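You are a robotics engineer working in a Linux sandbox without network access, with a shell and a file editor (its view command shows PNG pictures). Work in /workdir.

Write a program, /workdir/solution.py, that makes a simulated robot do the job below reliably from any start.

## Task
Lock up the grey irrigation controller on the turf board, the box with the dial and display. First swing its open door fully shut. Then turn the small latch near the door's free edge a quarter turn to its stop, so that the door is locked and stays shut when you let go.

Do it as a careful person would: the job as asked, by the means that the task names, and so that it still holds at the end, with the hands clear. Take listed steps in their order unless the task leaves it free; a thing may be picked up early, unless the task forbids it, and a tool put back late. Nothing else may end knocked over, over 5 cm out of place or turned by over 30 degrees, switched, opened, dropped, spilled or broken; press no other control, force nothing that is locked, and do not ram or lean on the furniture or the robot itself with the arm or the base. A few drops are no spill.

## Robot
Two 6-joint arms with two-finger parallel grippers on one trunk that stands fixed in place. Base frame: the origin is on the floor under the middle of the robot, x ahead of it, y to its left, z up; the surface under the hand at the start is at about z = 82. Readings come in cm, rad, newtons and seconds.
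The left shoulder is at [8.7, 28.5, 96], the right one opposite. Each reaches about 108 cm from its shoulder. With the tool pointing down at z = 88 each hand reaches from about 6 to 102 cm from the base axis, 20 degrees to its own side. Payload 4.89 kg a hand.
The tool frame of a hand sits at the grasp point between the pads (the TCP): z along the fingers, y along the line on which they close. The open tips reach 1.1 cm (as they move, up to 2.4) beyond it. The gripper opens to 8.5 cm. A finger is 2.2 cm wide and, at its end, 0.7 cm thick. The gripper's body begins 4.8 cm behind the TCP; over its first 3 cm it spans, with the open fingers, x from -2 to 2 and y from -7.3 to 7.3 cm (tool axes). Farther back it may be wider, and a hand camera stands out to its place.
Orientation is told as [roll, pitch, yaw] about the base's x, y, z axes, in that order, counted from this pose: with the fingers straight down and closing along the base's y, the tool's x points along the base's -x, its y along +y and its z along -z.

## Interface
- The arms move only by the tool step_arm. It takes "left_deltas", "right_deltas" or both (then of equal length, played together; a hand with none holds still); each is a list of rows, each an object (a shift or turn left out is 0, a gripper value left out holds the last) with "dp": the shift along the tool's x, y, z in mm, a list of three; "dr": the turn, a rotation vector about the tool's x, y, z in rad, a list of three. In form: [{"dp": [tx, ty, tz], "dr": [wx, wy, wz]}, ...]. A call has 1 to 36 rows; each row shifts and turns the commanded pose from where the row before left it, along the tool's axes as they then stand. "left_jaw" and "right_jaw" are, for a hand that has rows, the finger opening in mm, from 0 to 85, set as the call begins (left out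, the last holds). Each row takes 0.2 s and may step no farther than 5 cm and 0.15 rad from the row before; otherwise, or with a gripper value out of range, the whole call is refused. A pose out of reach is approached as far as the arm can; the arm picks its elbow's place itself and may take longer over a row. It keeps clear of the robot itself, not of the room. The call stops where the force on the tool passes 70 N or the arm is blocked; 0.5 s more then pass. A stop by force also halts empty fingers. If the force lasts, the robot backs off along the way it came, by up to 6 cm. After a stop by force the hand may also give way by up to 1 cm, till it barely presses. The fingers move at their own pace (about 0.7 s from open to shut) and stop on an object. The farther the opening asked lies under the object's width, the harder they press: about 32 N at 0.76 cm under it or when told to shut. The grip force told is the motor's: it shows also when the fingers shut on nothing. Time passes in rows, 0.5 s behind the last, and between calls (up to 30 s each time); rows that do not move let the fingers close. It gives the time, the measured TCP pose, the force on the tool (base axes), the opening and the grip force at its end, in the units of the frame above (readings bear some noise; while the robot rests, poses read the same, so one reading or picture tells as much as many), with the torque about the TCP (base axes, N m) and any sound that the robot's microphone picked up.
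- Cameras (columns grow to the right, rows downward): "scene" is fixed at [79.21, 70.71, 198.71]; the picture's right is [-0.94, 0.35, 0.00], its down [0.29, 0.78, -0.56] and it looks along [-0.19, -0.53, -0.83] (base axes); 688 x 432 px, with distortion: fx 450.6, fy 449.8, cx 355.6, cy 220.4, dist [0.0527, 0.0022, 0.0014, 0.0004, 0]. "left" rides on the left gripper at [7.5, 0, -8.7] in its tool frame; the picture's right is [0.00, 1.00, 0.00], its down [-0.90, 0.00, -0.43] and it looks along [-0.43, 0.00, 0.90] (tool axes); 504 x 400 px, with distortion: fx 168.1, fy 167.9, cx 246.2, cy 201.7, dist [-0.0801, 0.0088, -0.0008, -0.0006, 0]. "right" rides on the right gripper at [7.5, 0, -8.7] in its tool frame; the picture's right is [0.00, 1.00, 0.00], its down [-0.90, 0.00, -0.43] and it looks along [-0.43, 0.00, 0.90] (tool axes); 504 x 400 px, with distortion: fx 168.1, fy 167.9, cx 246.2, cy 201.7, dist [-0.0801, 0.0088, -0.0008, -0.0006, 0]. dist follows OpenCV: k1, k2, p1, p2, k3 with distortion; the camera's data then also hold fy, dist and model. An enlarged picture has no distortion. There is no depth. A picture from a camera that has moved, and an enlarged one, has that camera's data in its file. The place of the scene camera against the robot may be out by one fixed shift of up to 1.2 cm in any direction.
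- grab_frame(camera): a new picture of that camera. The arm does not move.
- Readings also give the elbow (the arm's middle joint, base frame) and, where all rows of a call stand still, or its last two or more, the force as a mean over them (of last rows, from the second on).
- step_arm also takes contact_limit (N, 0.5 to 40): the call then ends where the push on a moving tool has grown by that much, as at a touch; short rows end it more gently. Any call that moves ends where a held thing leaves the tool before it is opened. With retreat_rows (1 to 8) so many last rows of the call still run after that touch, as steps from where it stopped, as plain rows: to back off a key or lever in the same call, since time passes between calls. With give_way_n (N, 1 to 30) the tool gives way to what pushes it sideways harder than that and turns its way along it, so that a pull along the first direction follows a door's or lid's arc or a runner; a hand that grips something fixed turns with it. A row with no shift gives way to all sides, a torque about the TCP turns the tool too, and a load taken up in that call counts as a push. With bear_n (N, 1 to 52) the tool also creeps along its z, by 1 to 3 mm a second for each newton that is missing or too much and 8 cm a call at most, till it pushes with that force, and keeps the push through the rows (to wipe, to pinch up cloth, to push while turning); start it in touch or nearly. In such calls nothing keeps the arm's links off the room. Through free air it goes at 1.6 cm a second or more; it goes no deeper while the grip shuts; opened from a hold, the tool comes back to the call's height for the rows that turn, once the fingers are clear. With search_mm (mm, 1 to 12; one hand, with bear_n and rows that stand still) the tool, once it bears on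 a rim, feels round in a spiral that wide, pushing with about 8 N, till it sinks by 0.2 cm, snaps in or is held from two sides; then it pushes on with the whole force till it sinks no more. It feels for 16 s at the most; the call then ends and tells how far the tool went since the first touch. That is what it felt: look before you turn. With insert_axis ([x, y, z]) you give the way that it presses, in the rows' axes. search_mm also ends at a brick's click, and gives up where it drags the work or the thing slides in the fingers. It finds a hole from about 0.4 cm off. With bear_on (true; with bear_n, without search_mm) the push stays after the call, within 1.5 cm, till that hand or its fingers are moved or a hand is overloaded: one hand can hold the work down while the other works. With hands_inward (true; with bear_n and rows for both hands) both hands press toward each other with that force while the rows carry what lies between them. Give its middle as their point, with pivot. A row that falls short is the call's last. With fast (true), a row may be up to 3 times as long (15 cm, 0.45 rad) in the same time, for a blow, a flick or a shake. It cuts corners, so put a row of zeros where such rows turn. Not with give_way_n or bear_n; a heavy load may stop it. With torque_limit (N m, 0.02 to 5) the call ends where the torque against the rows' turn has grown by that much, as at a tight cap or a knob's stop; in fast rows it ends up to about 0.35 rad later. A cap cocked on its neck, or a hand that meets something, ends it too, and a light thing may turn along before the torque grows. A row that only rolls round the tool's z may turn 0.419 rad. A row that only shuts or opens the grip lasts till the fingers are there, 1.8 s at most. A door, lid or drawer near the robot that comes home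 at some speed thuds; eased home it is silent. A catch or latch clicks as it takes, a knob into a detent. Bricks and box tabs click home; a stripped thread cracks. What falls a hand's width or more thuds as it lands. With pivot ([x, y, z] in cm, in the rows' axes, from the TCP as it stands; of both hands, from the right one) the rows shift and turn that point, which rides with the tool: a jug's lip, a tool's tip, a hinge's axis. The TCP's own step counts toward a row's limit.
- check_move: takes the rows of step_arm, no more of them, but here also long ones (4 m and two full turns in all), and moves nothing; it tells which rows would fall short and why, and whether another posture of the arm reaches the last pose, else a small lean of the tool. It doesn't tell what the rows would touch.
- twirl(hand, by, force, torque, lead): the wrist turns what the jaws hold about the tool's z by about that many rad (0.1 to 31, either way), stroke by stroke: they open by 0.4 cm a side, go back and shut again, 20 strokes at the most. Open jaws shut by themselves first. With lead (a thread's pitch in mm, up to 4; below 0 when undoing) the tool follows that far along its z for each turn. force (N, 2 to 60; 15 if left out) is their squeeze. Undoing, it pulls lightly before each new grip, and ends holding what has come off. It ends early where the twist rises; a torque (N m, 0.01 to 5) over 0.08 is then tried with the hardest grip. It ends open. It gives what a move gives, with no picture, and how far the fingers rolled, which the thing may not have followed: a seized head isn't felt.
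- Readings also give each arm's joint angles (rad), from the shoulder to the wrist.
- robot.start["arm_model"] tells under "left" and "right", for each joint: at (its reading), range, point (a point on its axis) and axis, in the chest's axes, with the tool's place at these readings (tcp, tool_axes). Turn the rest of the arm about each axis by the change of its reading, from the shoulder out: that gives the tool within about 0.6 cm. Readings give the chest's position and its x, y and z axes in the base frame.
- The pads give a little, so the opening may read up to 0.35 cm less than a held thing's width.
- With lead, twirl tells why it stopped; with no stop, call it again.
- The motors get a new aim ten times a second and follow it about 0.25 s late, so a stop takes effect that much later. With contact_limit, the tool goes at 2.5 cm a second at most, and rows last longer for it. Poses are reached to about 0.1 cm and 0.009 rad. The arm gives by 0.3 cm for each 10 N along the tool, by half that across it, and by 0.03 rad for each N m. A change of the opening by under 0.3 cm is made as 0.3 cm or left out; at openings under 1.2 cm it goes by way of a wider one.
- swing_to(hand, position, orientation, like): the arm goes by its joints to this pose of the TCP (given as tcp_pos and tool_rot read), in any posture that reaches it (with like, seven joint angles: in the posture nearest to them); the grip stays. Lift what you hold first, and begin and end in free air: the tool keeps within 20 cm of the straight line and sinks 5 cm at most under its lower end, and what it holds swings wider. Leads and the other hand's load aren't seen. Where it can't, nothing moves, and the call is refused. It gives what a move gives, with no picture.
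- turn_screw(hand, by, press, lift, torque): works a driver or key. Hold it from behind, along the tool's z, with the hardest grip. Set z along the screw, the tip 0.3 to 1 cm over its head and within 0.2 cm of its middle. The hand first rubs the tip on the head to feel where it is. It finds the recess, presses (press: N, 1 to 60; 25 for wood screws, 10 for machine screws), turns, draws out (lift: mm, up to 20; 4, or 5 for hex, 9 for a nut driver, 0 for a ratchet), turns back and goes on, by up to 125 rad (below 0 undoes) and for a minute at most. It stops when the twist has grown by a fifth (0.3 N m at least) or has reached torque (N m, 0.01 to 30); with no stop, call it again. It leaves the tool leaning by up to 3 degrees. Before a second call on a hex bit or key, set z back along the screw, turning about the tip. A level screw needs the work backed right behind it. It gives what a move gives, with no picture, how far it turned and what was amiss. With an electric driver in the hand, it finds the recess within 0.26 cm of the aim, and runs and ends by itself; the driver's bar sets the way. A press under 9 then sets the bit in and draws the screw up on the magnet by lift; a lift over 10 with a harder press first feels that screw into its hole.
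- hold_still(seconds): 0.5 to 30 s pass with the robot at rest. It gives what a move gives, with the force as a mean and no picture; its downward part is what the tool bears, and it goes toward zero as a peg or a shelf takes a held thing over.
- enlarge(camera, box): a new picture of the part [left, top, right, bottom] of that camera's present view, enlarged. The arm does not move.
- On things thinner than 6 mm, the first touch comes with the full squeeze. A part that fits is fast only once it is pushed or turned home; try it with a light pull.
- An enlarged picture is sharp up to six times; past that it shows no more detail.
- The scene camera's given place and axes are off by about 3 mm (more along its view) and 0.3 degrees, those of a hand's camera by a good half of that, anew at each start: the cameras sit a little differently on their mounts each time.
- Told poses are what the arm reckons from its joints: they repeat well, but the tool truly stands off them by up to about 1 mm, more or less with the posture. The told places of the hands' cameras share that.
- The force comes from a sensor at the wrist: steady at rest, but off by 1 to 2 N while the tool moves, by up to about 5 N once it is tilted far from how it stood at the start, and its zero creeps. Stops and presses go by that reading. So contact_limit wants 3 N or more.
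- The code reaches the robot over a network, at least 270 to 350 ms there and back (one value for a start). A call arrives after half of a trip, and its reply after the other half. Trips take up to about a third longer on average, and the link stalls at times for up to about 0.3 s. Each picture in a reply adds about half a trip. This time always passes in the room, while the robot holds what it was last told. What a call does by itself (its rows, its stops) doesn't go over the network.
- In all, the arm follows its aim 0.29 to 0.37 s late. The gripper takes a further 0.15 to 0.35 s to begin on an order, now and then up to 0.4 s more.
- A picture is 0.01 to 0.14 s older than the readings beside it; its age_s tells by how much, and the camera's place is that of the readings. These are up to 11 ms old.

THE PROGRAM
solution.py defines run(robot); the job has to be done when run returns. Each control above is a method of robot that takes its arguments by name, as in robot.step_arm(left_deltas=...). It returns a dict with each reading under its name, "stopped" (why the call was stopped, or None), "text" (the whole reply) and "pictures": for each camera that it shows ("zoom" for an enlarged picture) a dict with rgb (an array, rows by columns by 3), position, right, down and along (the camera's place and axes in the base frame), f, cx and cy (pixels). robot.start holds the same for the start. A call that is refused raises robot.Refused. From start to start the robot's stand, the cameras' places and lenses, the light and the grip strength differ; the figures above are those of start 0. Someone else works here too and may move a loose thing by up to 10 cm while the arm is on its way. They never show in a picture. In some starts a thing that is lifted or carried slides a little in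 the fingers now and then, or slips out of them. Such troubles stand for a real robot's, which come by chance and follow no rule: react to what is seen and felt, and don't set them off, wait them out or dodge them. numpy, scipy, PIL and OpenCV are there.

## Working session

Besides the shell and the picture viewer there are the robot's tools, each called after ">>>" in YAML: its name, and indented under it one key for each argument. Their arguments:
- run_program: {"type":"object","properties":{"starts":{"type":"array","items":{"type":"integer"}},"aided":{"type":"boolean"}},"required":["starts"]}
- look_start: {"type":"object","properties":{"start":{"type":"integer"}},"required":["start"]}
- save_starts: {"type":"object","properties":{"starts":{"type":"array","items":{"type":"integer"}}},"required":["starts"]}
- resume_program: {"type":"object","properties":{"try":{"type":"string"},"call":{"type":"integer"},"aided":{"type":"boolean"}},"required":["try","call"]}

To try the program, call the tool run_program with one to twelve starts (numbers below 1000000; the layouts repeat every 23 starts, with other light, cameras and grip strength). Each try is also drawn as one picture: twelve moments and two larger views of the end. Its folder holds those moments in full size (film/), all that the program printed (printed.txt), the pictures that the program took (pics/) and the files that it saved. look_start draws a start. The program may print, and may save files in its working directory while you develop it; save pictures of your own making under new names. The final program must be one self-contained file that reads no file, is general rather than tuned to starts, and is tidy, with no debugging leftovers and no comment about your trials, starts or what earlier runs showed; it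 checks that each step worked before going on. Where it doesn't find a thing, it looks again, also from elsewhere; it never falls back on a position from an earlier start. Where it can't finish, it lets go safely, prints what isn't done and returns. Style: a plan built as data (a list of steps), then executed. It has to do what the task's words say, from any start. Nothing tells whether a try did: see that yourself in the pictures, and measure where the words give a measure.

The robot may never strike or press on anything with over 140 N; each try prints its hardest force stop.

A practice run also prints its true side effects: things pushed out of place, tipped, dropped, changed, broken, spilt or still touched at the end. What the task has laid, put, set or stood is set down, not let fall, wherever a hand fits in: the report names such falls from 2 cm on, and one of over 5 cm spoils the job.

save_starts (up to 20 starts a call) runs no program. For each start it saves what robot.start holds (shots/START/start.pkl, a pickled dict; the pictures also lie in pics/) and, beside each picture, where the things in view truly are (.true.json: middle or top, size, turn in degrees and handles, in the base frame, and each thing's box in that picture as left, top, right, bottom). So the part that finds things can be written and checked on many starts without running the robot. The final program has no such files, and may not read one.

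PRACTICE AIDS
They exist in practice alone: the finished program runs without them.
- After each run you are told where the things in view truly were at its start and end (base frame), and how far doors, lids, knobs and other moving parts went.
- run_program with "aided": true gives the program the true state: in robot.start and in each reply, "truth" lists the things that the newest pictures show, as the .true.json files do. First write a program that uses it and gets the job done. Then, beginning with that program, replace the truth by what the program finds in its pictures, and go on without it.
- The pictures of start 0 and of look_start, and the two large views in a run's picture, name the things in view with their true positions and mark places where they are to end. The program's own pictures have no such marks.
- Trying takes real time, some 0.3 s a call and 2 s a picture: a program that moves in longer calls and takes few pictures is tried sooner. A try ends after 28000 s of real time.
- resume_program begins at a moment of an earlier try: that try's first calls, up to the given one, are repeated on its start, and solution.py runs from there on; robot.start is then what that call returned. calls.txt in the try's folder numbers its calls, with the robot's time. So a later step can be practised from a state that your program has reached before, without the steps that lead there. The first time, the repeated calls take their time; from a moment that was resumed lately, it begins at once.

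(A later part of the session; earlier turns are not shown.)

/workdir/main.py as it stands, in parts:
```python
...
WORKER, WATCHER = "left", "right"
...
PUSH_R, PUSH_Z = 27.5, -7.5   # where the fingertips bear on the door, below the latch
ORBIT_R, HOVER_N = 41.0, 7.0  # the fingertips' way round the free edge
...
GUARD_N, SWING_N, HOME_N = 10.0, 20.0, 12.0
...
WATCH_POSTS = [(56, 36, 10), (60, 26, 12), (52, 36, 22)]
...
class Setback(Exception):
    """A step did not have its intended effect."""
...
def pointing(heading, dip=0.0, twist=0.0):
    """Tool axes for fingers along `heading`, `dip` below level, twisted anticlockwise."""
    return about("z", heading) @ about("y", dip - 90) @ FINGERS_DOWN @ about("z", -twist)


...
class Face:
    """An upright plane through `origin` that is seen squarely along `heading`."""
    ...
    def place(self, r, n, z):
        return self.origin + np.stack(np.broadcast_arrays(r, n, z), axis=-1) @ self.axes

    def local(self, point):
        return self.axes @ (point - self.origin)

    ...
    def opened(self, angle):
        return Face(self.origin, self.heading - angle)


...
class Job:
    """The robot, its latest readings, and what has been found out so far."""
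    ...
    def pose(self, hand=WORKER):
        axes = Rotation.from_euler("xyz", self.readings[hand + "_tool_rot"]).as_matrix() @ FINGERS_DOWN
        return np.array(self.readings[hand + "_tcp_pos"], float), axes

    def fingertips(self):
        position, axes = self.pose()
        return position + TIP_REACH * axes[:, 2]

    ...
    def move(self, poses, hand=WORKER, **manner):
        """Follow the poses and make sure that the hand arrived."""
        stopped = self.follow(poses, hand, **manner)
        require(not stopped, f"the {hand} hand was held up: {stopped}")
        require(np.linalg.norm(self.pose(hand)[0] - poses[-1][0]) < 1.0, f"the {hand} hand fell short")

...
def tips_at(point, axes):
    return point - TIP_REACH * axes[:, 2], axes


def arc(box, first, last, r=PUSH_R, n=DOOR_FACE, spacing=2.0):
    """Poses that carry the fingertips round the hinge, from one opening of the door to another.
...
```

>>> run_program:
  starts: [0,1,2]

```text
start 0: the program ran to its end; ended at 3 s after 1 calls; force stops 0; side effects: none; picture: runs/006_start0/film.png
truly, at the start (base frame, cm): controller door middle [79.1, 43.5, 127.7], turned to 140.3 degrees (shut 0.0, open 165.0); door latch middle [71.8, 53.4, 125.8], turned to 0.0 degrees (shut 90.0, open 0.0)
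truly, at the end (base frame, cm): controller door middle [79.1, 43.5, 127.7], turned to 140.3 degrees (shut 0.0, open 165.0); door latch middle [71.8, 53.4, 125.8], turned to 0.0 degrees (shut 90.0, open 0.0)
truly, parts that move: controller door turns from 0 (shut) to 165 (open) degrees: 140.3 at the start, 140.3 to 140.3 on the way, 140.3 at the end; door latch turns from 90 (shut) to 0 (open) degrees: 0 at the start, 0 to 0 on the way, 0 at the end
      . 3.0 [42.06, 32.45, 136.99] [0.0, 0.4, -0.7] [-0.07, -0.06, -0.09] 
Could not find the controller: the left hand fell short.
## find the controller False t 3.0 tcp [42.06, 32.45, 136.99] F [0.0, 0.4, -0.7] M [-0.07, -0.06, -0.09] gap 8.53 0.0 | box None door None latch None None twist None
## back away True t 3.0 tcp [42.06, 32.45, 136.99] F [0.0, 0.4, -0.7] M [-0.07, -0.06, -0.09] gap 8.53 0.0 | box None door None latch None None twist None
Not done: find the controller; find the door; reach behind the door; swing the door to; press the door home; find the latch; grip the latch; turn the latch to its stop; let go of the latch; check that the door is locked; take the hand clear.

start 1: the program ran to its end; ended at 3 s after 1 calls; force stops 0; side effects: none; picture: runs/006_start1/film.png
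truly, at the start (base frame, cm): controller door middle [79.1, 38.6, 127.7], turned to 140.3 degrees (shut 0.0, open 165.0); door latch middle [71.8, 48.4, 125.8], turned to 0.0 degrees (shut 90.0, open 0.0)
truly, at the end (base frame, cm): controller door middle [79.1, 38.6, 127.7], turned to 140.3 degrees (shut 0.0, open 165.0); door latch middle [71.8, 48.4, 125.8], turned to 0.0 degrees (shut 90.0, open 0.0)
truly, parts that move: controller door turns from 0 (shut) to 165 (open) degrees: 140.3 at the start, 140.3 to 140.3 on the way, 140.3 at the end; door latch turns from 90 (shut) to 0 (open) degrees: 0 at the start, 0 to 0 on the way, 0 at the end
      . 2.8 [40.84, 32.92, 137.78] [0.4, -1.3, 0.1] [0.12, -0.01, 0.12] 
Could not find the controller: the left hand fell short.
## find the controller False t 2.8 tcp [40.84, 32.92, 137.78] F [0.4, -1.3, 0.1] M [0.12, -0.01, 0.12] gap 8.51 0.2 | box None door None latch None None twist None
## back away True t 2.8 tcp [40.84, 32.92, 137.78] F [0.4, -1.3, 0.1] M [0.12, -0.01, 0.12] gap 8.51 0.2 | box None door None latch None None twist None
Not done: find the controller; find the door; reach behind the door; swing the door to; press the door home; find the latch; grip the latch; turn the latch to its stop; let go of the latch; check that the door is locked; take the hand clear.

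start 2: the program ran to its end; ended at 3 s after 1 calls; force stops 0; side effects: none; picture: runs/006_start2/film.png
truly, at the start (base frame, cm): controller door middle [84.1, 43.5, 127.7], turned to 140.3 degrees (shut 0.0, open 165.0); door latch middle [76.8, 53.4, 125.8], turned to 0.0 degrees (shut 90.0, open 0.0)
truly, at the end (base frame, cm): controller door middle [84.1, 43.5, 127.7], turned to 140.3 degrees (shut 0.0, open 165.0); door latch middle [76.8, 53.4, 125.8], turned to 0.0 degrees (shut 90.0, open 0.0)
truly, parts that move: controller door turns from 0 (shut) to 165 (open) degrees: 140.3 at the start, 140.3 to 140.3 on the way, 140.3 at the end; door latch turns from 90 (shut) to 0 (open) degrees: 0 at the start, 0 to 0 on the way, 0 at the end
      . 3.1 [41.36, 32.69, 137.86] [0.1, -0.2, 2.0] [-0.01, 0.31, 0.08] 
Could not find the controller: the left hand fell short.
## find the controller False t 3.1 tcp [41.36, 32.69, 137.86] F [0.1, -0.2, 2.0] M [-0.01, 0.31, 0.08] gap 8.52 0.0 | box None door None latch None None twist None
## back away True t 3.1 tcp [41.36, 32.69, 137.86] F [0.1, -0.2, 2.0] M [-0.01, 0.31, 0.08] gap 8.52 0.0 | box None door None latch None None twist None
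Not done: find the controller; find the door; reach behind the door; swing the door to; press the door home; find the latch; grip the latch; turn the latch to its stop; let go of the latch; check that the door is locked; take the hand clear.
```

```bash
cd /workdir; cat main.py - > solution.py <<'E'
def run(robot):
    job=Job(robot)
    def chk(hand,poses,tag):
        p,a=job.pose(hand);rows=[]
        for g,R in poses:
            g=np.array(g,float);rows.append({'dp':(10*a.T@(g-p)).tolist(),'dr':Rotation.from_matrix(a.T@R).as_rotvec().tolist()});p,a=g,R
        try:
            r=robot.check_move(**{hand+'_deltas':rows});print(tag,r['text'][:330],[k for k in r if k not in('text','pictures','stopped')])
        except robot.Refused as e: print(tag,'refused',e)
    for p,h in [((45,32,136),-10),((45,32,136),0),((45,28,136),10),((48,32,136),0),((48,30,136),10),((46,48,128),5),((48,48,130),25),((48,15,146),-10),((48,15,146),0)]:
        chk('left',[(p,pointing(h))],(p,h))
    for p,h in [((45,-10,136),15),((44,12,146),20),((44,-35,126),0),((47,-35,130),-10)]:
        chk('right',[(p,pointing(h))],(p,h))
    for H in [(87.6,26,128),(87.6,31,128),(92.6,31,128)]:
        box=Face(np.array(H),0)
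        for hd in (25,15,5):
            chk('right',[((45,-10,136),pointing(15))]+[(box.place(*p),pointing(hd)) for p in WATCH_POSTS],(H,'posts',hd))
        chk('left',[((48,30,136),pointing(10))]+arc(box,85,140,ORBIT_R,HOVER_N,10)+arc(box,140,140,n=HOVER_N)+arc(box,140,0,spacing=10),(H,'orbit'))
        chk('left',arc(box,120,140,ORBIT_R,HOVER_N,10)+arc(box,140,140,n=HOVER_N)+arc(box,140,0,spacing=10),(H,'direct'))
E
```

```text
(no output)
```

>>> run_program:
  starts: [1]
  aided: true

```text
start 1: the program ran to its end; ended at 10 s after 28 calls; force stops 0; side effects: none; picture: runs/007_start1/film.png
truly, at the start (base frame, cm): controller door middle [79.1, 38.6, 127.7], turned to 140.3 degrees (shut 0.0, open 165.0); door latch middle [71.8, 48.4, 125.8], turned to 0.0 degrees (shut 90.0, open 0.0)
truly, at the end (base frame, cm): controller door middle [79.1, 38.6, 127.7], turned to 140.3 degrees (shut 0.0, open 165.0); door latch middle [71.8, 48.4, 125.8], turned to 0.0 degrees (shut 90.0, open 0.0)
truly, parts that move: controller door turns from 0 (shut) to 165 (open) degrees: 140.3 at the start, 140.3 to 140.3 on the way, 140.3 at the end; door latch turns from 90 (shut) to 0 (open) degrees: 0 at the start, 0 to 0 on the way, 0 at the end
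36), 0) every row is in reach ['every row is in reach', 'truth']
((48, 30, 136), 10) every row is in reach ['every row is in reach', 'truth']
((46, 48, 128), 5) left hand would fall short: row 1 (row 1: the arm would meet the robot's body; short by 9.5 cm and 0.646 rad; another posture of the arm reaches the last pose) ['left hand would fall short', 'truth']
((48, 48, 130), 25) every row is in reach ['every row is in reach', 'truth']
((48, 15, 146), -10) every row is in reach ['every row is in reach', 'truth']
((48, 15, 146), 0) every row is in reach ['every row is in reach', 'truth']
((45, -10, 136), 15) every row is in reach ['every row is in reach', 'truth']
((44, 12, 146), 20) every row is in reach ['every row is in reach', 'truth']
((44, -35, 126), 0) every row is in reach ['every row is in reach', 'truth']
((47, -35, 130), -10) every row is in reach ['every row is in reach', 'truth']
((87.6, 26, 128), 'posts', 25) every row is in reach ['every row is in reach', 'truth']
((87.6, 26, 128), 'posts', 15) every row is in reach ['every row is in reach', 'truth']
((87.6, 26, 128), 'posts', 5) every row is in reach ['every row is in reach', 'truth']
((87.6, 26, 128), 'orbit') left hand would fall short: row 2, 3, 4 (row 2: the arm would meet the robot's body; short by 4.0 cm and 0.244 rad; another posture of the arm reaches the last pose) ['left hand would fall short', 'truth']
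((87.6, 26, 128), 'direct') every row is in reach ['every row is in reach', 'truth']
((87.6, 31, 128), 'posts', 25) every row is in reach ['every row is in reach', 'truth']
((87.6, 31, 128), 'posts', 15) every row is in reach ['every row is in reach', 'truth']
((87.6, 31, 128), 'posts', 5) every row is in reach ['every row is in reach', 'truth']
((87.6, 31, 128), 'orbit') left hand would fall short: row 2, 3, 4, 5 (row 2: the arm would meet the robot's body; short by 6.0 cm and 0.332 rad; another posture of the arm reaches the last pose) ['left hand would fall short', 'truth']
((87.6, 31, 128), 'direct') every row is in reach ['every row is in reach', 'truth']
((92.6, 31, 128), 'posts', 25) every row is in reach ['every row is in reach', 'truth']
((92.6, 31, 128), 'posts', 15) every row is in reach ['every row is in reach', 'truth']
((92.6, 31, 128), 'posts', 5) every row is in reach ['every row is in reach', 'truth']
((92.6, 31, 128), 'orbit') every row is in reach ['every row is in reach', 'truth']
((92.6, 31, 128), 'direct') every row is in reach ['every row is in reach', 'truth']
```

```bash
cd /workdir; cat runs/007_start1/printed.txt
```

```text
((45, 32, 136), -10) left hand would fall short: row 1 (row 1: the arm would meet the robot's body; short by 4.7 cm and 0.524 rad; another posture of the arm reaches the last pose) ['left hand would fall short', 'truth']
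((45, 32, 136), 0) every row is in reach ['every row is in reach', 'truth']
((45, 28, 136), 10) every row is in reach ['every row is in reach', 'truth']
((48, 32, 136), 0) every row is in reach ['every row is in reach', 'truth']
((48, 30, 136), 10) every row is in reach ['every row is in reach', 'truth']
((46, 48, 128), 5) left hand would fall short: row 1 (row 1: the arm would meet the robot's body; short by 9.5 cm and 0.646 rad; another posture of the arm reaches the last pose) ['left hand would fall short', 'truth']
((48, 48, 130), 25) every row is in reach ['every row is in reach', 'truth']
((48, 15, 146), -10) every row is in reach ['every row is in reach', 'truth']
((48, 15, 146), 0) every row is in reach ['every row is in reach', 'truth']
((45, -10, 136), 15) every row is in reach ['every row is in reach', 'truth']
((44, 12, 146), 20) every row is in reach ['every row is in reach', 'truth']
((44, -35, 126), 0) every row is in reach ['every row is in reach', 'truth']
((47, -35, 130), -10) every row is in reach ['every row is in reach', 'truth']
((87.6, 26, 128), 'posts', 25) every row is in reach ['every row is in reach', 'truth']
((87.6, 26, 128), 'posts', 15) every row is in reach ['every row is in reach', 'truth']
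((87.6, 26, 128), 'posts', 5) every row is in reach ['every row is in reach', 'truth']
((87.6, 26, 128), 'orbit') left hand would fall short: row 2, 3, 4 (row 2: the arm would meet the robot's body; short by 4.0 cm and 0.244 rad; another posture of the arm reaches the last pose) ['left hand would fall short', 'truth']
((87.6, 26, 128), 'direct') every row is in reach ['every row is in reach', 'truth']
((87.6, 31, 128), 'posts', 25) every row is in reach ['every row is in reach', 'truth']
((87.6, 31, 128), 'posts', 15) every row is in reach ['every row is in reach', 'truth']
((87.6, 31, 128), 'posts', 5) every row is in reach ['every row is in reach', 'truth']
((87.6, 31, 128), 'orbit') left hand would fall short: row 2, 3, 4, 5 (row 2: the arm would meet the robot's body; short by 6.0 cm and 0.332 rad; another posture of the arm reaches the last pose) ['left hand would fall short', 'truth']
((87.6, 31, 128), 'direct') every row is in reach ['every row is in reach', 'truth']
((92.6, 31, 128), 'posts', 25) every row is in reach ['every row is in reach', 'truth']
((92.6, 31, 128), 'posts', 15) every row is in reach ['every row is in reach', 'truth']
((92.6, 31, 128), 'posts', 5) every row is in reach ['every row is in reach', 'truth']
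((92.6, 31, 128), 'orbit') every row is in reach ['every row is in reach', 'truth']
((92.6, 31, 128), 'direct') every row is in reach ['every row is in reach', 'truth']
```

```bash
cd /workdir; cat > ed.py <<'E'
class Ed:
    def __enter__(s): s.s=open('main.py').read(); return s.rep
    def rep(s,a,b):
        assert s.s.count(a)==1,(s.s.count(a),a)
        s.s=s.s.replace(a,b)
    def __exit__(s,t,*a):
        if t is None: open('main.py','w').write(s.s)
E
python - <<'E'
from ed import Ed
with Ed() as rep:
    rep("((45, 32, 136), -10)","((46, 30, 136), 5)")
    rep("((46, 48, 128), 5)","((48, 42, 142), 10)")
    rep("((48, 15, 146), -10)","((48, 15, 146), 0)")
    rep('''    def follow(self, poses, hand=WORKER, stride=2.5, turn=0.12, **limits):
        """Go through the poses in rows of at most `stride` cm and `turn` rad; tell why it stopped."""
''','''    def rows(self, poses, hand, stride, turn):
        """Rows of at most `stride` cm and `turn` rad that lead through the poses."""
''')
    rep('''            position = goal
        for first''','''            position = goal
        return rows

    def can_reach(self, poses):
        rows = self.rows(poses, WORKER, np.inf, np.inf)
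        return "fall short" not in self.robot.check_move(**{WORKER + "_deltas": rows})["text"]

    def follow(self, poses, hand=WORKER, stride=2.5, turn=0.12, **limits):
        """Go through the poses; give the reason for a stop on the way, or None."""
        rows = self.rows(poses, hand, stride, turn)
        for first''')
    rep("        self.door_angle = None\n","        self.door_angle = None\n        self.wrap = None\n")
    rep("def arc(box, first,","def arc(job, first,")
    rep('''    angles = np.linspace(first, last, int(abs(last - first) / spacing) + 2)
    return [tips_at(box.opened(angle).place(r, n, PUSH_Z), pointing(box.heading - 0.48 * angle, 0.21 * angle))
            for angle in angles]
''','''    return [tips_at(job.box.opened(angle).place(r, n, PUSH_Z),
                    pointing(job.box.heading - job.wrap * angle, DIP * angle))
            for angle in np.linspace(first, last, int(np.ceil(abs(last - first) / spacing)) + 1)]
''')
    rep('''AJAR = 12.0 ''','''WRAPS = (0.48, 0.37, 0.26)    # the hand's turn per degree of door opening, best first
DIP = 0.21                    # its downward lean per degree of door opening
AJAR = 12.0 ''')
    rep('''    r, n, _ = job.box.local(job.fingertips())
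    bearing = np.degrees(np.arctan2(n, r) - np.arctan2(HOVER_N, ORBIT_R))
    job.move(arc(job.box, bearing, job.door_angle, ORBIT_R, HOVER_N, spacing=10.0))
    job.move(arc(job.box, job.door_angle, job.door_angle, n=HOVER_N), stride=0.5, contact_limit=GUARD_N)
''','''    angle = job.door_angle
    outside = job.box.opened(angle).local(job.fingertips())[1] > HOVER_N
    for wrap in WRAPS:
        job.wrap = wrap
        if outside:
            way = arc(job, angle, angle, n=2 * HOVER_N)
        else:
            way = arc(job, angle - 15, angle, ORBIT_R, HOVER_N, spacing=10.0)
        hover = arc(job, angle, angle, n=HOVER_N)
        if job.can_reach(way + hover + arc(job, angle, 0.0, spacing=10.0)):
            job.move(way)
            job.move(hover, stride=0.5, contact_limit=GUARD_N)
            return
    raise Setback("the door's outer side is out of reach")
''')
    rep("arc(job.box, job.door_angle, AJAR)","arc(job, job.door_angle, AJAR)")
    rep("arc(job.box, job.door_angle, slow_from)","arc(job, job.door_angle, slow_from)")
    rep("arc(job.box, slow_from","arc(job, slow_from")
E
cat main.py debug_tail.py > solution.py
```

```text
(no output)
```

>>> run_program:
  starts: [0,1,2]

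```text
start 0: the program ran to its end; ended at 127 s after 46 calls; force stops 0; side effects: none; picture: runs/008_start0/film.png
truly, at the start (base frame, cm): controller door middle [79.1, 43.5, 127.7], turned to 140.3 degrees (shut 0.0, open 165.0); door latch middle [71.8, 53.4, 125.8], turned to 0.0 degrees (shut 90.0, open 0.0)
truly, at the end (base frame, cm): controller door middle [86.1, 15.9, 127.7], turned to 0.0 degrees (shut 0.0, open 165.0); door latch middle [85.4, 3.5, 125.8], turned to 90.0 degrees (shut 90.0, open 0.0); rain sensor test pin middle [91.4, -19.0, 146.5], slid to -0.0 (shut 0.0, open 0.4); receiver antenna middle [93.4, -5.5, 139.9], turned to 0.0 degrees (shut 0.0, open 90.0); rain bypass switch middle [93.8, -12.5, 133.8], slid to -0.0 (shut 0.0, open 1.3); station one bleed lever middle [85.6, -35.8, 110.6], turned to 0.0 degrees (shut 0.0, open 90.0); station one diaphragm stem middle [86.4, -38.0, 112.5], slid to -0.0 (shut 0.0, open 0.6)
truly, parts that move: controller door turns from 0 (shut) to 165 (open) degrees: 140.3 at the start, -0 to 140.3 on the way, 0 at the end; door latch turns from 90 (shut) to 0 (open) degrees: 0 at the start, 0 to 90 on the way, 90 at the end; minus button slides from 0 (shut) to 2 (open) mm: -0 at the start, -0 to -0 on the way, -0 at the end; plus button slides from 0 (shut) to 2 (open) mm: -0 at the start, -0 to -0 on the way, -0 at the end; program slider slides from 0 (shut) to 20 (open) mm: 0 at the start, 0 to 0 on the way, 0 at the end; next button slides from 0 (shut) to 2 (open) mm: -0 at the start, -0 to -0 on the way, -0 at the end; rain sensor test pin slides from 0 (shut) to 4 (open) mm: -0 at the start, -0 to -0 on the way, -0 at the end; station one bleed lever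 turns from 0 (shut) to 90 (open) degrees: 0 at the start, 0 to 0 on the way, 0 at the end
, 11.08, 125.68] [0.1, 0.0, -1.0] [-0.03, -0.1, -0.07] 
    fit_latch [0.908, 27.51, -2.054, -0.755]
## find the latch True t 85.2 tcp [72.43, 11.08, 125.68] F [0.1, 0.0, -1.0] M [-0.03, -0.1, -0.07] gap 0.0 25.5 | box ([87.39, 31.18, 127.85], 0.77) door 12.0 latch [84.26, 3.7, 125.79] 0.0 twist 90.1
      . 90.2 [78.64, 3.63, 125.83] [0.1, 0.6, -1.0] [-0.04, -0.09, -0.15] 
      . 93.0 [78.64, 3.63, 125.83] [-0.1, 0.7, -0.8] [-0.04, -0.06, -0.16] 
      . 96.6 [82.37, 3.61, 125.86] [-0.1, 0.5, -0.8] [-0.03, -0.08, -0.14] 
      . 97.8 [82.2, 3.67, 125.7] [0.1, 0.2, -0.9] [-0.03, -0.07, -0.1] 
      . 99.0 [82.28, 3.65, 125.82] [-0.1, 0.4, -0.6] [-0.03, -0.04, -0.11] 
      . 101.6 [82.25, 3.6, 125.83] [-0.4, -2.2, -0.6] [-0.07, 0.04, -0.2] 
## grip the latch True t 101.6 tcp [82.25, 3.6, 125.83] F [-0.4, -2.2, -0.6] M [-0.07, 0.04, -0.2] gap 0.6 31.9 | box ([87.39, 31.18, 127.85], 0.77) door 12.0 latch [84.26, 3.7, 125.79] 0.0 twist 0.0
      . 109.0 [82.27, 3.63, 125.8] [-0.7, -2.1, -0.9] [0.16, -0.05, -0.39] 
      . 112.9 [82.28, 3.64, 125.79] [-0.1, -0.6, -0.4] [0.17, -0.01, -0.09] ['stopped in row 16 (left hand): the torque grew by the amount asked; the commanded pose is now the measured one']
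## turn the latch to its stop True t 112.9 tcp [82.28, 3.64, 125.79] F [-0.1, -0.6, -0.4] M [0.17, -0.01, -0.09] gap 0.6 32.1 | box ([87.39, 31.18, 127.85], 0.77) door 12.0 latch [84.26, 3.7, 125.79] 0.0 twist 90.4
      . 115.5 [82.28, 3.64, 125.79] [0.2, 0.3, -0.4] [-0.03, -0.02, -0.11] 
      . 118.0 [74.27, 3.59, 125.85] [0.7, 0.4, -1.3] [-0.03, -0.13, -0.13] 
## let go of the latch True t 118.0 tcp [74.27, 3.59, 125.85] F [0.7, 0.4, -1.3] M [-0.03, -0.13, -0.13] gap 2.6 0.0 | box ([87.39, 31.18, 127.85], 0.77) door 12.0 latch [84.26, 3.7, 125.79] 0.0 twist 90.3
      . 119.8 [72.34, 11.05, 125.57] [-0.2, -0.2, -0.9] [-0.03, -0.07, -0.03] 
    fit_latch [0.672, 27.511, -2.089, 91.045]
    fit_door [0.884, 2.0]
## check that the door is locked True t 119.8 tcp [72.34, 11.05, 125.57] F [-0.2, -0.2, -0.9] M [-0.03, -0.07, -0.03] gap 2.6 0.1 | box ([87.39, 31.18, 127.85], 0.77) door 12.0 latch [84.26, 3.7, 125.79] 0.0 twist 90.3
      . 126.4 [55.62, 15.51, 131.8] [0.1, -0.1, -0.8] [-0.02, -0.08, -0.04] 
## take the hand clear True t 126.4 tcp [55.62, 15.51, 131.8] F [0.1, -0.1, -0.8] M [-0.02, -0.08, -0.04] gap 2.6 0.0 | box ([87.39, 31.18, 127.85], 0.77) door 12.0 latch [84.26, 3.7, 125.79] 0.0 twist -0.1
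The door is shut and its latch is turned to the stop.

start 1: the program ran to its end; ended at 124 s after 44 calls; force stops 0; side effects: none; picture: runs/008_start1/film.png
truly, at the start (base frame, cm): controller door middle [79.1, 38.6, 127.7], turned to 140.3 degrees (shut 0.0, open 165.0); door latch middle [71.8, 48.4, 125.8], turned to 0.0 degrees (shut 90.0, open 0.0)
truly, at the end (base frame, cm): controller door middle [86.1, 10.9, 127.7], turned to 0.0 degrees (shut 0.0, open 165.0); door latch middle [85.4, -1.4, 125.8], turned to 90.0 degrees (shut 90.0, open 0.0); rain sensor test pin middle [91.4, -24.0, 146.5], slid to -0.0 (shut 0.0, open 0.4); receiver antenna middle [93.4, -10.5, 139.9], turned to 0.0 degrees (shut 0.0, open 90.0); rain bypass switch middle [93.9, -17.5, 133.8], slid to -0.0 (shut 0.0, open 1.3); sensor cord middle [93.1, -11.3, 119.7]
truly, parts that move: controller door turns from 0 (shut) to 165 (open) degrees: 140.3 at the start, -0 to 140.3 on the way, 0 at the end; door latch turns from 90 (shut) to 0 (open) degrees: 0 at the start, 0 to 90 on the way, 90 at the end; minus button slides from 0 (shut) to 2 (open) mm: -0 at the start, -0 to -0 on the way, -0 at the end; controller dial turns from 0 (shut) to 315 (open) degrees: 0 at the start, 0 to 0 on the way, 0 at the end; rain sensor test pin slides from 0 (shut) to 4 (open) mm: -0 at the start, -0 to -0 on the way, -0 at the end; plus button slides from 0 (shut) to 2 (open) mm: -0 at the start, -0 to -0 on the way, -0 at the end; next button slides from 0 (shut) to 2 (open) mm: -0 at the start, -0 to -0 on the way, -0 at the end; controller start button slides from 0 (shut) to 2 (open) mm: -0 at the start, -0 to -0 on the way, -0 at the end
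ist -0.2
      . 78.3 [72.43, -9.11, 125.89] [-0.4, -1.6, -0.2] [0.05, -0.07, 0.18] 
    fit_latch [0.906, 27.542, -2.322, 0.968]
      . 86.0 [72.4, 6.01, 125.95] [-0.7, -1.8, -0.1] [0.05, -0.06, 0.23] 
    fit_latch [0.911, 27.138, -2.183, 0.116]
## find the latch True t 86.0 tcp [72.4, 6.01, 125.95] F [-0.7, -1.8, -0.1] M [0.05, -0.06, 0.23] gap 0.0 27.5 | box ([87.61, 25.92, 128.09], 0.22) door 12.0 latch [84.22, -1.43, 125.84] 0.5 twist 89.7
      . 90.9 [78.72, -1.46, 125.85] [-0.4, -1.2, 0.0] [0.04, -0.06, 0.13] 
      . 93.7 [78.71, -1.47, 125.85] [-0.7, -1.2, -0.1] [0.06, -0.06, 0.15] 
      . 97.0 [82.18, -1.45, 125.84] [-0.8, -1.0, 0.0] [0.04, -0.06, 0.12] 
      . 99.6 [82.18, -1.44, 125.84] [-1.4, 0.0, 0.4] [0.04, 0.12, 0.12] 
## grip the latch True t 99.6 tcp [82.18, -1.44, 125.84] F [-1.4, 0.0, 0.4] M [0.04, 0.12, 0.12] gap 0.59 33.5 | box ([87.61, 25.92, 128.09], 0.22) door 12.0 latch [84.22, -1.43, 125.84] 0.5 twist 0.5
      . 106.2 [82.18, -1.44, 125.84] [-0.7, -1.3, 0.0] [0.14, -0.14, 0.19] 
      . 109.9 [82.18, -1.44, 125.84] [-0.7, -1.3, -0.2] [0.19, -0.1, 0.15] ['stopped in row 15 (left hand): the torque grew by the amount asked; the commanded pose is now the measured one']
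## turn the latch to its stop True t 109.9 tcp [82.18, -1.44, 125.84] F [-0.7, -1.3, -0.2] M [0.19, -0.1, 0.15] gap 0.59 33.8 | box ([87.61, 25.92, 128.09], 0.22) door 12.0 latch [84.22, -1.43, 125.84] 0.5 twist 90.2
      . 112.7 [82.18, -1.44, 125.84] [-0.6, -1.3, -0.4] [0.05, -0.11, 0.15] 
      . 115.4 [74.23, -1.4, 125.84] [-0.3, -1.3, -0.4] [0.06, -0.11, 0.15] 
## let go of the latch True t 115.4 tcp [74.23, -1.4, 125.84] F [-0.3, -1.3, -0.4] M [0.06, -0.11, 0.15] gap 2.61 0.2 | box ([87.61, 25.92, 128.09], 0.22) door 12.0 latch [84.22, -1.43, 125.84] 0.5 twist 90.2
      . 117.2 [72.27, 5.99, 125.96] [-0.6, -1.4, -0.2] [0.06, -0.08, 0.18] 
    fit_latch [0.635, 27.15, -2.146, 90.403]
    fit_door [0.916, 1.5]
## check that the door is locked True t 117.2 tcp [72.27, 5.99, 125.96] F [-0.6, -1.4, -0.2] M [0.06, -0.08, 0.18] gap 2.61 0.0 | box ([87.61, 25.92, 128.09], 0.22) door 12.0 latch [84.22, -1.43, 125.84] 0.5 twist 90.2
      . 124.2 [55.71, 10.4, 132.04] [-0.3, -1.3, -0.2] [0.06, -0.06, 0.15] 
## take the hand clear True t 124.2 tcp [55.71, 10.4, 132.04] F [-0.3, -1.3, -0.2] M [0.06, -0.06, 0.15] gap 2.61 0.1 | box ([87.61, 25.92, 128.09], 0.22) door 12.0 latch [84.22, -1.43, 125.84] 0.5 twist 0.0
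The door is shut and its latch is turned to the stop.

start 2: the program ran to its end; ended at 163 s after 60 calls; force stops 0; side effects: none; picture: runs/008_start2/film.png
truly, at the start (base frame, cm): controller door middle [84.1, 43.5, 127.7], turned to 140.3 degrees (shut 0.0, open 165.0); door latch middle [76.8, 53.4, 125.8], turned to 0.0 degrees (shut 90.0, open 0.0)
truly, at the end (base frame, cm): controller door middle [91.1, 15.9, 127.7], turned to 0.1 degrees (shut 0.0, open 165.0); door latch middle [90.4, 3.6, 125.8], turned to 90.0 degrees (shut 90.0, open 0.0); receiver antenna middle [98.4, -5.5, 139.9], turned to 0.0 degrees (shut 0.0, open 90.0); rain bypass switch middle [98.8, -12.5, 133.8], slid to -0.0 (shut 0.0, open 1.3)
truly, parts that move: controller door turns from 0 (shut) to 165 (open) degrees: 140.3 at the start, -0 to 140.3 on the way, 0.1 at the end; door latch turns from 90 (shut) to 0 (open) degrees: 0 at the start, 0 to 90 on the way, 90 at the end; rain bypass switch slides from 0 (shut) to 13 (open) mm: -0 at the start, -0 to -0 on the way, -0 at the end; station one bleed lever turns from 0 (shut) to 90 (open) degrees: 0 at the start, 0 to 0 on the way, 0 at the end; minus button slides from 0 (shut) to 2 (open) mm: -0 at the start, -0 to -0 on the way, -0 at the end; program slider slides from 0 (shut) to 20 (open) mm: 0 at the start, 0 to 0 on the way, 0 at the end; plus button slides from 0 (shut) to 2 (open) mm: -0 at the start, -0 to -0 on the way, -0 at the end; next button slides from 0 (shut) to 2 (open) mm: -0 at the start, -0 to -0 on the way, -0 at the end
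, 125.81] [0.7, -0.8, 2.6] [-0.03, 0.41, 0.21] 
    fit_latch [0.896, 27.343, -2.126, 0.84]
      . 123.5 [77.43, 11.24, 125.77] [0.8, -1.2, 2.5] [-0.06, 0.4, 0.29] 
    fit_latch [0.91, 27.474, -2.386, -0.852]
## find the latch True t 123.5 tcp [77.43, 11.24, 125.77] F [0.8, -1.2, 2.5] M [-0.06, 0.4, 0.29] gap 0.0 35.9 | box ([92.79, 31.05, 127.99], -0.1) door 4.0 latch [89.24, 3.65, 125.74] -0.0 twist 90.1
      . 128.5 [83.73, 3.64, 125.8] [0.6, -0.5, 2.6] [-0.07, 0.4, 0.17] 
      . 131.2 [83.69, 3.64, 125.79] [0.7, -0.7, 2.8] [-0.06, 0.42, 0.19] 
      . 134.6 [87.35, 3.63, 125.66] [0.2, -0.9, 2.4] [-0.08, 0.4, 0.22] 
      . 135.8 [87.22, 3.66, 125.77] [0.4, -0.6, 2.5] [-0.06, 0.4, 0.19] 
      . 138.5 [87.21, 3.56, 125.77] [0.6, -3.3, 2.5] [-0.04, 0.45, 0.19] 
## grip the latch True t 138.5 tcp [87.21, 3.56, 125.77] F [0.6, -3.3, 2.5] M [-0.04, 0.45, 0.19] gap 0.59 43.9 | box ([92.79, 31.05, 127.99], -0.1) door 4.0 latch [89.24, 3.65, 125.74] -0.0 twist 0.0
      . 145.1 [87.12, 3.64, 125.72] [-0.2, -1.2, 2.6] [0.11, 0.3, 0.48] 
      . 148.9 [87.16, 3.63, 125.71] [0.7, -1.2, 2.8] [0.05, 0.52, 0.24] ['stopped in row 15 (left hand): the torque grew by the amount asked; the commanded pose is now the measured one']
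## turn the latch to its stop True t 148.9 tcp [87.16, 3.63, 125.71] F [0.7, -1.2, 2.8] M [0.05, 0.52, 0.24] gap 0.59 44.0 | box ([92.79, 31.05, 127.99], -0.1) door 4.0 latch [89.24, 3.65, 125.74] -0.0 twist 90.1
      . 151.6 [87.16, 3.64, 125.71] [1.0, -0.8, 2.5] [-0.06, 0.41, 0.22] 
      . 154.2 [79.16, 3.69, 125.73] [0.8, -1.1, 3.0] [-0.05, 0.48, 0.24] 
## let go of the latch True t 154.2 tcp [79.16, 3.69, 125.73] F [0.8, -1.1, 3.0] M [-0.05, 0.48, 0.24] gap 2.6 0.0 | box ([92.79, 31.05, 127.99], -0.1) door 4.0 latch [89.24, 3.65, 125.74] -0.0 twist 90.1
      . 155.9 [77.48, 11.18, 125.76] [1.0, -1.5, 2.5] [-0.05, 0.37, 0.32] 
    fit_latch [0.649, 27.454, -2.388, 90.461]
    fit_door [0.917, 1.0]
## check that the door is locked True t 155.9 tcp [77.48, 11.18, 125.76] F [1.0, -1.5, 2.5] M [-0.05, 0.37, 0.32] gap 2.6 0.0 | box ([92.79, 31.05, 127.99], -0.1) door 4.0 latch [89.24, 3.65, 125.74] -0.0 twist 90.1
      . 162.9 [60.69, 15.8, 131.99] [0.8, -0.6, 2.8] [-0.05, 0.42, 0.18] 
## take the hand clear True t 162.9 tcp [60.69, 15.8, 131.99] F [0.8, -0.6, 2.8] M [-0.05, 0.42, 0.18] gap 2.6 0.1 | box ([92.79, 31.05, 127.99], -0.1) door 4.0 latch [89.24, 3.65, 125.74] -0.0 twist 0.0
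The door is shut and its latch is turned to the stop.
```

```bash
cd /workdir; cut -c1-260 runs/008_start2/printed.txt | head -62; for s in 0 1; do echo; cut -c1-260 runs/008_start$s/printed.txt | head -26; done
```

```text
      . 3.8 [45.96, 29.93, 136.02] [0.6, -1.0, 3.0] [-0.1, 0.45, 0.24] 
      . 7.6 [46.02, 30.01, 136.03] [0.7, -1.0, 2.9] [-0.1, 0.42, 0.24] 
    spot_box [0.97, ([90.43, 31.73, 127.4], 0.0)]
    fit_box [0.967, ([92.66, 31.09, 128.07], -0.29)]
    fit_box [0.934, ([92.68, 31.05, 127.99], -0.1)]
## find the controller True t 7.6 tcp [46.02, 30.01, 136.03] F [0.7, -1.0, 2.9] M [-0.1, 0.42, 0.24] gap 8.52 0.0 | box ([92.68, 31.05, 127.99], -0.1) door None latch None None twist 0.0
      . 14.1 [46.03, 30.01, 136.03] [0.7, -0.8, 2.8] [-0.09, 0.4, 0.24] 
    fit_door [0.965, 139.0]
## find the door True t 14.1 tcp [46.03, 30.01, 136.03] F [0.7, -0.8, 2.8] M [-0.09, 0.4, 0.24] gap 8.52 0.1 | box ([92.68, 31.05, 127.99], -0.1) door 139.0 latch None None twist 0.0
      . 19.2 [46.02, 30.01, 136.03] [0.8, -0.8, 2.6] [-0.08, 0.39, 0.23] 
      . 25.1 [70.25, 68.5, 121.52] [-0.2, -0.2, 0.0] [-0.06, 0.0, 0.11] 
      . 31.4 [79.02, 58.29, 121.84] [-0.4, 0.0, 0.5] [-0.01, 0.07, 0.13] 
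## reach behind the door True t 31.4 tcp [79.02, 58.29, 121.84] F [-0.4, 0.0, 0.5] M [-0.01, 0.07, 0.13] gap 0.0 36.3 | box ([92.68, 31.05, 127.99], -0.1) door 139.0 latch None None twist -27.3
      . 46.4 [63.58, 28.72, 121.4] [0.2, -0.4, 1.6] [0.09, 0.26, 0.12] 
      . 60.2 [82.42, 4.92, 120.83] [0.4, -0.8, 2.7] [-0.05, 0.45, 0.18] 
    fit_door [0.749, 11.5]
## swing the door to True t 60.2 tcp [82.42, 4.92, 120.83] F [0.4, -0.8, 2.7] M [-0.05, 0.45, 0.18] gap 0.0 36.2 | box ([92.68, 31.05, 127.99], -0.1) door 12.0 latch None None twist -0.1
      . 66.1 [86.69, 3.83, 120.58] [0.4, -0.7, 3.1] [-0.04, 0.46, 0.19] 
      . 71.7 [88.16, 3.54, 120.47] [-0.5, -1.1, 2.9] [-0.09, 0.46, 0.25] ['stopped in row 24 (left hand): the force on the tool changed by as much as was asked; the commanded pose now l']
      . 74.7 [79.21, 3.41, 120.45] [1.2, -0.6, 2.8] [-0.05, 0.43, 0.2] 
## press the door home True t 74.7 tcp [79.21, 3.41, 120.45] F [1.2, -0.6, 2.8] M [-0.05, 0.43, 0.2] gap 0.0 36.4 | box ([92.81, 31.05, 127.99], -0.1) door 12.0 latch None None twist -0.5
      . 78.5 [77.43, -3.8, 125.85] [0.4, -0.7, 2.7] [-0.06, 0.43, 0.2] 
    fit_latch [0.898, 27.315, -2.114, 0.03]
      . 83.5 [77.42, 3.4, 125.71] [0.6, -1.1, 2.7] [-0.07, 0.42, 0.26] 
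Could not find the latch: the left hand fell short.
## find the latch False t 83.5 tcp [77.42, 3.4, 125.71] F [0.6, -1.1, 2.7] M [-0.07, 0.42, 0.26] gap 0.0 36.3 | box ([92.81, 31.05, 127.99], -0.1) door 12.0 latch None None twist -175.4
      . 86.2 [69.4, 3.45, 125.78] [1.4, -0.8, 2.8] [-0.04, 0.44, 0.23] 
## back away True t 86.2 tcp [69.4, 3.45, 125.78] F [1.4, -0.8, 2.8] M [-0.04, 0.44, 0.23] gap 0.0 36.0 | box ([92.81, 31.05, 127.99], -0.1) door 12.0 latch None None twist -175.4
    fit_door [0.833, 4.0]
## find the door True t 86.2 tcp [69.4, 3.45, 125.78] F [1.4, -0.8, 2.8] M [-0.04, 0.44, 0.23] gap 0.0 36.0 | box ([92.81, 31.05, 127.99], -0.1) door 4.0 latch None None twist -175.4
      . 90.2 [69.41, 3.44, 125.78] [1.1, -0.6, 2.6] [-0.04, 0.42, 0.21] 
      . 96.7 [74.47, 4.74, 120.49] [0.6, -0.8, 2.8] [-0.02, 0.45, 0.19] 
      . 100.6 [81.55, 4.2, 120.53] [0.3, -1.1, 2.4] [-0.06, 0.37, 0.27] 
## reach behind the door True t 100.6 tcp [81.55, 4.2, 120.53] F [0.3, -1.1, 2.4] M [-0.06, 0.37, 0.27] gap 0.0 35.7 | box ([92.81, 31.05, 127.99], -0.1) door 4.0 latch None None twist -0.1
## swing the door to True t 100.6 tcp [81.55, 4.2, 120.53] F [0.3, -1.1, 2.4] M [-0.06, 0.37, 0.27] gap 0.0 35.7 | box ([92.81, 31.05, 127.99], -0.1) door 4.0 latch None None twist -0.1
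      . 104.4 [86.67, 3.81, 120.55] [0.3, -0.8, 2.6] [-0.07, 0.42, 0.21] 
      . 109.5 [88.14, 3.54, 120.49] [-0.3, -0.8, 2.6] [-0.1, 0.44, 0.2] ['stopped in row 21 (left hand): the force on the tool changed by as much as was asked; the commanded pose now l']
      . 112.2 [79.22, 3.53, 120.44] [0.8, -0.7, 2.5] [-0.06, 0.4, 0.22] 
## press the door home True t 112.2 tcp [79.22, 3.53, 120.44] F [0.8, -0.7, 2.5] M [-0.06, 0.4, 0.22] gap 0.0 36.1 | box ([92.79, 31.05, 127.99], -0.1) door 4.0 latch None None twist 0.1
      . 116.0 [77.35, -3.84, 125.81] [0.7, -0.8, 2.6] [-0.03, 0.41, 0.21] 
    fit_latch [0.896, 27.343, -2.126, 0.84]
      . 123.5 [77.43, 11.24, 125.77] [0.8, -1.2, 2.5] [-0.06, 0.4, 0.29] 
    fit_latch [0.91, 27.474, -2.386, -0.852]
## find the latch True t 123.5 tcp [77.43, 11.24, 125.77] F [0.8, -1.2, 2.5] M [-0.06, 0.4, 0.29] gap 0.0 35.9 | box ([92.79, 31.05, 127.99], -0.1) door 4.0 latch [89.24, 3.65, 125.74] -0.0 twist 90.1
      . 128.5 [83.73, 3.64, 125.8] [0.6, -0.5, 2.6] [-0.07, 0.4, 0.17] 
      . 131.2 [83.69, 3.64, 125.79] [0.7, -0.7, 2.8] [-0.06, 0.42, 0.19] 
      . 134.6 [87.35, 3.63, 125.66] [0.2, -0.9, 2.4] [-0.08, 0.4, 0.22] 
      . 135.8 [87.22, 3.66, 125.77] [0.4, -0.6, 2.5] [-0.06, 0.4, 0.19] 
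      . 138.5 [87.21, 3.56, 125.77] [0.6, -3.3, 2.5] [-0.04, 0.45, 0.19] 
## grip the latch True t 138.5 tcp [87.21, 3.56, 125.77] F [0.6, -3.3, 2.5] M [-0.04, 0.45, 0.19] gap 0.59 43.9 | box ([92.79, 31.05, 127.99], -0.1) door 4.0 latch [89.24, 3.65, 125.74] -0.0 twist 0.0
      . 145.1 [87.12, 3.64, 125.72] [-0.2, -1.2, 2.6] [0.11, 0.3, 0.48] 
      . 148.9 [87.16, 3.63, 125.71] [0.7, -1.2, 2.8] [0.05, 0.52, 0.24] ['stopped in row 15 (left hand): the torque grew by the amount asked; the commanded pose is now the measured one']
## turn the latch to its stop True t 148.9 tcp [87.16, 3.63, 125.71] F [0.7, -1.2, 2.8] M [0.05, 0.52, 0.24] gap 0.59 44.0 | box ([92.79, 31.05, 127.99], -0.1) door 4.0 latch [89.24, 3.65, 125.74] -0.0 twist 90.1
      . 151.6 [87.16, 3.64, 125.71] [1.0, -0.8, 2.5] [-0.06, 0.41, 0.22] 
      . 154.2 [79.16, 3.69, 125.73] [0.8, -1.1, 3.0] [-0.05, 0.48, 0.24] 
## let go of the latch True t 154.2 tcp [79.16, 3.69, 125.73] F [0.8, -1.1, 3.0] M [-0.05, 0.48, 0.24] gap 2.6 0.0 | box ([92.79, 31.05, 127.99], -0.1) door 4.0 latch [89.24, 3.65, 125.74] -0.0 twist 90.1
      . 155.9 [77.48, 11.18, 125.76] [1.0, -1.5, 2.5] [-0.05, 0.37, 0.32] 
    fit_latch [0.649, 27.454, -2.388, 90.461]
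    fit_door [0.917, 1.0]
## check that the door is locked True t 155.9 tcp [77.48, 11.18, 125.76] F [1.0, -1.5, 2.5] M [-0.05, 0.37, 0.32] gap 2.6 0.0 | box ([92.79, 31.05, 127.99], -0.1) door 4.0 latch [89.24, 3.65, 125.74] -0.0 twist 90.1
      . 162.9 [60.69, 15.8, 131.99] [0.8, -0.6, 2.8] [-0.05, 0.42, 0.18] 
## take the hand clear True t 162.9 tcp [60.69, 15.8, 131.99] F [0.8, -0.6, 2.8] M [-0.05, 0.42, 0.18] gap 2.6 0.1 | box ([92.79, 31.05, 127.99], -0.1) door 4.0 latch [89.24, 3.65, 125.74] -0.0 twist 0.0

      . 3.9 [45.98, 29.99, 135.99] [-0.1, 0.3, -0.6] [-0.04, -0.03, -0.11] 
      . 7.6 [45.99, 30.01, 135.99] [0.3, 0.1, -0.5] [-0.03, -0.05, -0.1] 
    spot_box [0.981, ([87.64, 31.1, 127.5], 0.0)]
    fit_box [0.974, ([87.24, 31.26, 127.86], 0.05)]
    fit_box [0.957, ([87.07, 31.17, 127.85], 0.77)]
## find the controller True t 7.6 tcp [45.99, 30.01, 135.99] F [0.3, 0.1, -0.5] M [-0.03, -0.05, -0.1] gap 8.53 0.0 | box ([87.07, 31.17, 127.85], 0.77) door None latch None None twist -0.1
      . 13.6 [45.99, 30.01, 135.98] [0.1, 0.1, -0.5] [-0.03, -0.03, -0.09] 
    fit_door [0.978, 140.5]
## find the door True t 13.6 tcp [45.99, 30.01, 135.98] F [0.1, 0.1, -0.5] M [-0.03, -0.03, -0.09] gap 8.53 0.1 | box ([87.07, 31.17, 127.85], 0.77) door 140.5 latch None None twist -0.1
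      . 18.4 [45.99, 30.02, 135.98] [0.0, 0.1, -0.4] [-0.03, -0.02, -0.1] 
      . 23.9 [64.94, 68.92, 121.45] [1.2, -0.2, 0.6] [0.08, 0.12, -0.11] 
      . 30.5 [73.66, 58.64, 121.46] [1.0, 0.2, 0.0] [-0.01, 0.1, -0.13] 
## reach behind the door True t 30.5 tcp [73.66, 58.64, 121.46] F [1.0, 0.2, 0.0] M [-0.01, 0.1, -0.13] gap 0.0 25.4 | box ([87.07, 31.17, 127.85], 0.77) door 140.5 latch None None twist -27.5
      . 45.5 [57.75, 29.25, 120.99] [0.5, 0.7, 0.2] [-0.02, 0.09, -0.14] 
      . 59.7 [77.04, 4.78, 120.47] [0.5, 0.3, -1.0] [-0.04, -0.1, -0.1] 
    fit_door [0.792, 13.0]
## swing the door to True t 59.7 tcp [77.04, 4.78, 120.47] F [0.5, 0.3, -1.0] M [-0.04, -0.1, -0.1] gap 0.0 26.6 | box ([87.07, 31.17, 127.85], 0.77) door 12.0 latch None None twist -0.2
      . 65.6 [81.38, 3.83, 120.45] [-0.5, 0.4, -0.2] [-0.04, 0.01, -0.11] 
      . 71.2 [83.16, 3.57, 120.37] [-0.8, -0.3, -0.7] [-0.05, -0.04, -0.09] ['stopped in row 24 (left hand): the force on the tool changed by as much as was asked; the commanded pose now l']
      . 74.0 [74.24, 3.41, 120.24] [0.3, 0.6, -0.7] [-0.03, -0.04, -0.17] 
## press the door home True t 74.0 tcp [74.24, 3.41, 120.24] F [0.3, 0.6, -0.7] M [-0.03, -0.04, -0.17] gap 0.0 25.5 | box ([87.39, 31.18, 127.85], 0.77) door 12.0 latch None None twist -0.3
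      . 77.7 [72.63, -4.0, 125.65] [0.5, 0.5, -0.9] [-0.03, -0.07, -0.15] 
    fit_latch [0.908, 27.363, -2.049, 0.805]
      . 85.2 [72.43, 11.08, 125.68] [0.1, 0.0, -1.0] [-0.03, -0.1, -0.07] 
    fit_latch [0.908, 27.51, -2.054, -0.755]
## find the latch True t 85.2 tcp [72.43, 11.08, 125.68] F [0.1, 0.0, -1.0] M [-0.03, -0.1, -0.07] gap 0.0 25.5 | box ([87.39, 31.18, 127.85], 0.77) door 12.0 latch [84.26, 3.7, 125.79] 0.0 twist 90.1

      . 3.6 [45.91, 30.06, 135.94] [-0.7, -1.1, -0.1] [0.05, -0.07, 0.12] 
      . 7.3 [45.97, 30.07, 135.92] [-0.6, -1.0, -0.4] [0.05, -0.1, 0.1] 
    spot_box [0.981, ([87.61, 26.02, 128.01], 0.0)]
    fit_box [0.981, ([87.29, 25.98, 128.08], -0.05)]
    fit_box [0.97, ([87.24, 25.92, 128.09], 0.22)]
## find the controller True t 7.3 tcp [45.97, 30.07, 135.92] F [-0.6, -1.0, -0.4] M [0.05, -0.1, 0.1] gap 8.51 0.1 | box ([87.24, 25.92, 128.09], 0.22) door None latch None None twist 0.1
      . 13.8 [45.97, 30.07, 135.92] [-0.8, -1.1, -0.4] [0.05, -0.1, 0.11] 
    fit_door [0.978, 140.5]
## find the door True t 13.8 tcp [45.97, 30.07, 135.92] F [-0.8, -1.1, -0.4] M [0.05, -0.1, 0.11] gap 8.51 0.0 | box ([87.24, 25.92, 128.09], 0.22) door 140.5 latch None None twist 0.1
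      . 19.1 [45.97, 30.07, 135.92] [-0.8, -1.0, -0.5] [0.05, -0.1, 0.11] 
      . 24.2 [65.79, 63.72, 121.88] [1.8, -0.7, 1.6] [0.29, 0.18, -0.18] 
      . 30.7 [74.23, 53.49, 121.81] [2.1, -0.3, 1.6] [0.26, 0.2, -0.23] 
## reach behind the door True t 30.7 tcp [74.23, 53.49, 121.81] F [2.1, -0.3, 1.6] M [0.26, 0.2, -0.23] gap 0.0 27.2 | box ([87.24, 25.92, 128.09], 0.22) door 140.5 latch None None twist -27.5
      . 45.6 [57.91, 24.29, 121.34] [1.4, -1.1, 1.0] [0.2, 0.12, -0.02] 
      . 59.8 [76.98, -0.33, 120.77] [-0.1, -1.0, 0.0] [0.05, -0.04, 0.11] 
    fit_door [0.892, 12.5]
## swing the door to True t 59.8 tcp [76.98, -0.33, 120.77] F [-0.1, -1.0, 0.0] M [0.05, -0.04, 0.11] gap 0.0 27.4 | box ([87.24, 25.92, 128.09], 0.22) door 12.0 latch None None twist 0.0
      . 65.8 [81.34, -1.34, 120.6] [-0.9, -0.9, 0.0] [0.03, -0.06, 0.11] 
      . 71.5 [83.12, -1.67, 120.65] [-1.5, -1.0, -0.6] [0.04, -0.05, 0.11] ['stopped in row 25 (left hand): the force on the tool changed by as much as was asked; the commanded pose now l']
      . 74.5 [74.2, -1.82, 120.59] [-0.4, -1.3, -0.2] [0.05, -0.07, 0.15] 
## press the door home True t 74.5 tcp [74.2, -1.82, 120.59] F [-0.4, -1.3, -0.2] M [0.05, -0.07, 0.15] gap 0.0 27.4 | box ([87.61, 25.92, 128.09], 0.22) door 12.0 latch None None twist -0.2
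      . 78.3 [72.43, -9.11, 125.89] [-0.4, -1.6, -0.2] [0.05, -0.07, 0.18] 
    fit_latch [0.906, 27.542, -2.322, 0.968]
      . 86.0 [72.4, 6.01, 125.95] [-0.7, -1.8, -0.1] [0.05, -0.06, 0.23] 
    fit_latch [0.911, 27.138, -2.183, 0.116]
## find the latch True t 86.0 tcp [72.4, 6.01, 125.95] F [-0.7, -1.8, -0.1] M [0.05, -0.06, 0.23] gap 0.0 27.5 | box ([87.61, 25.92, 128.09], 0.22) door 12.0 latch [84.22, -1.43, 125.84] 0.5 twist 89.7
```

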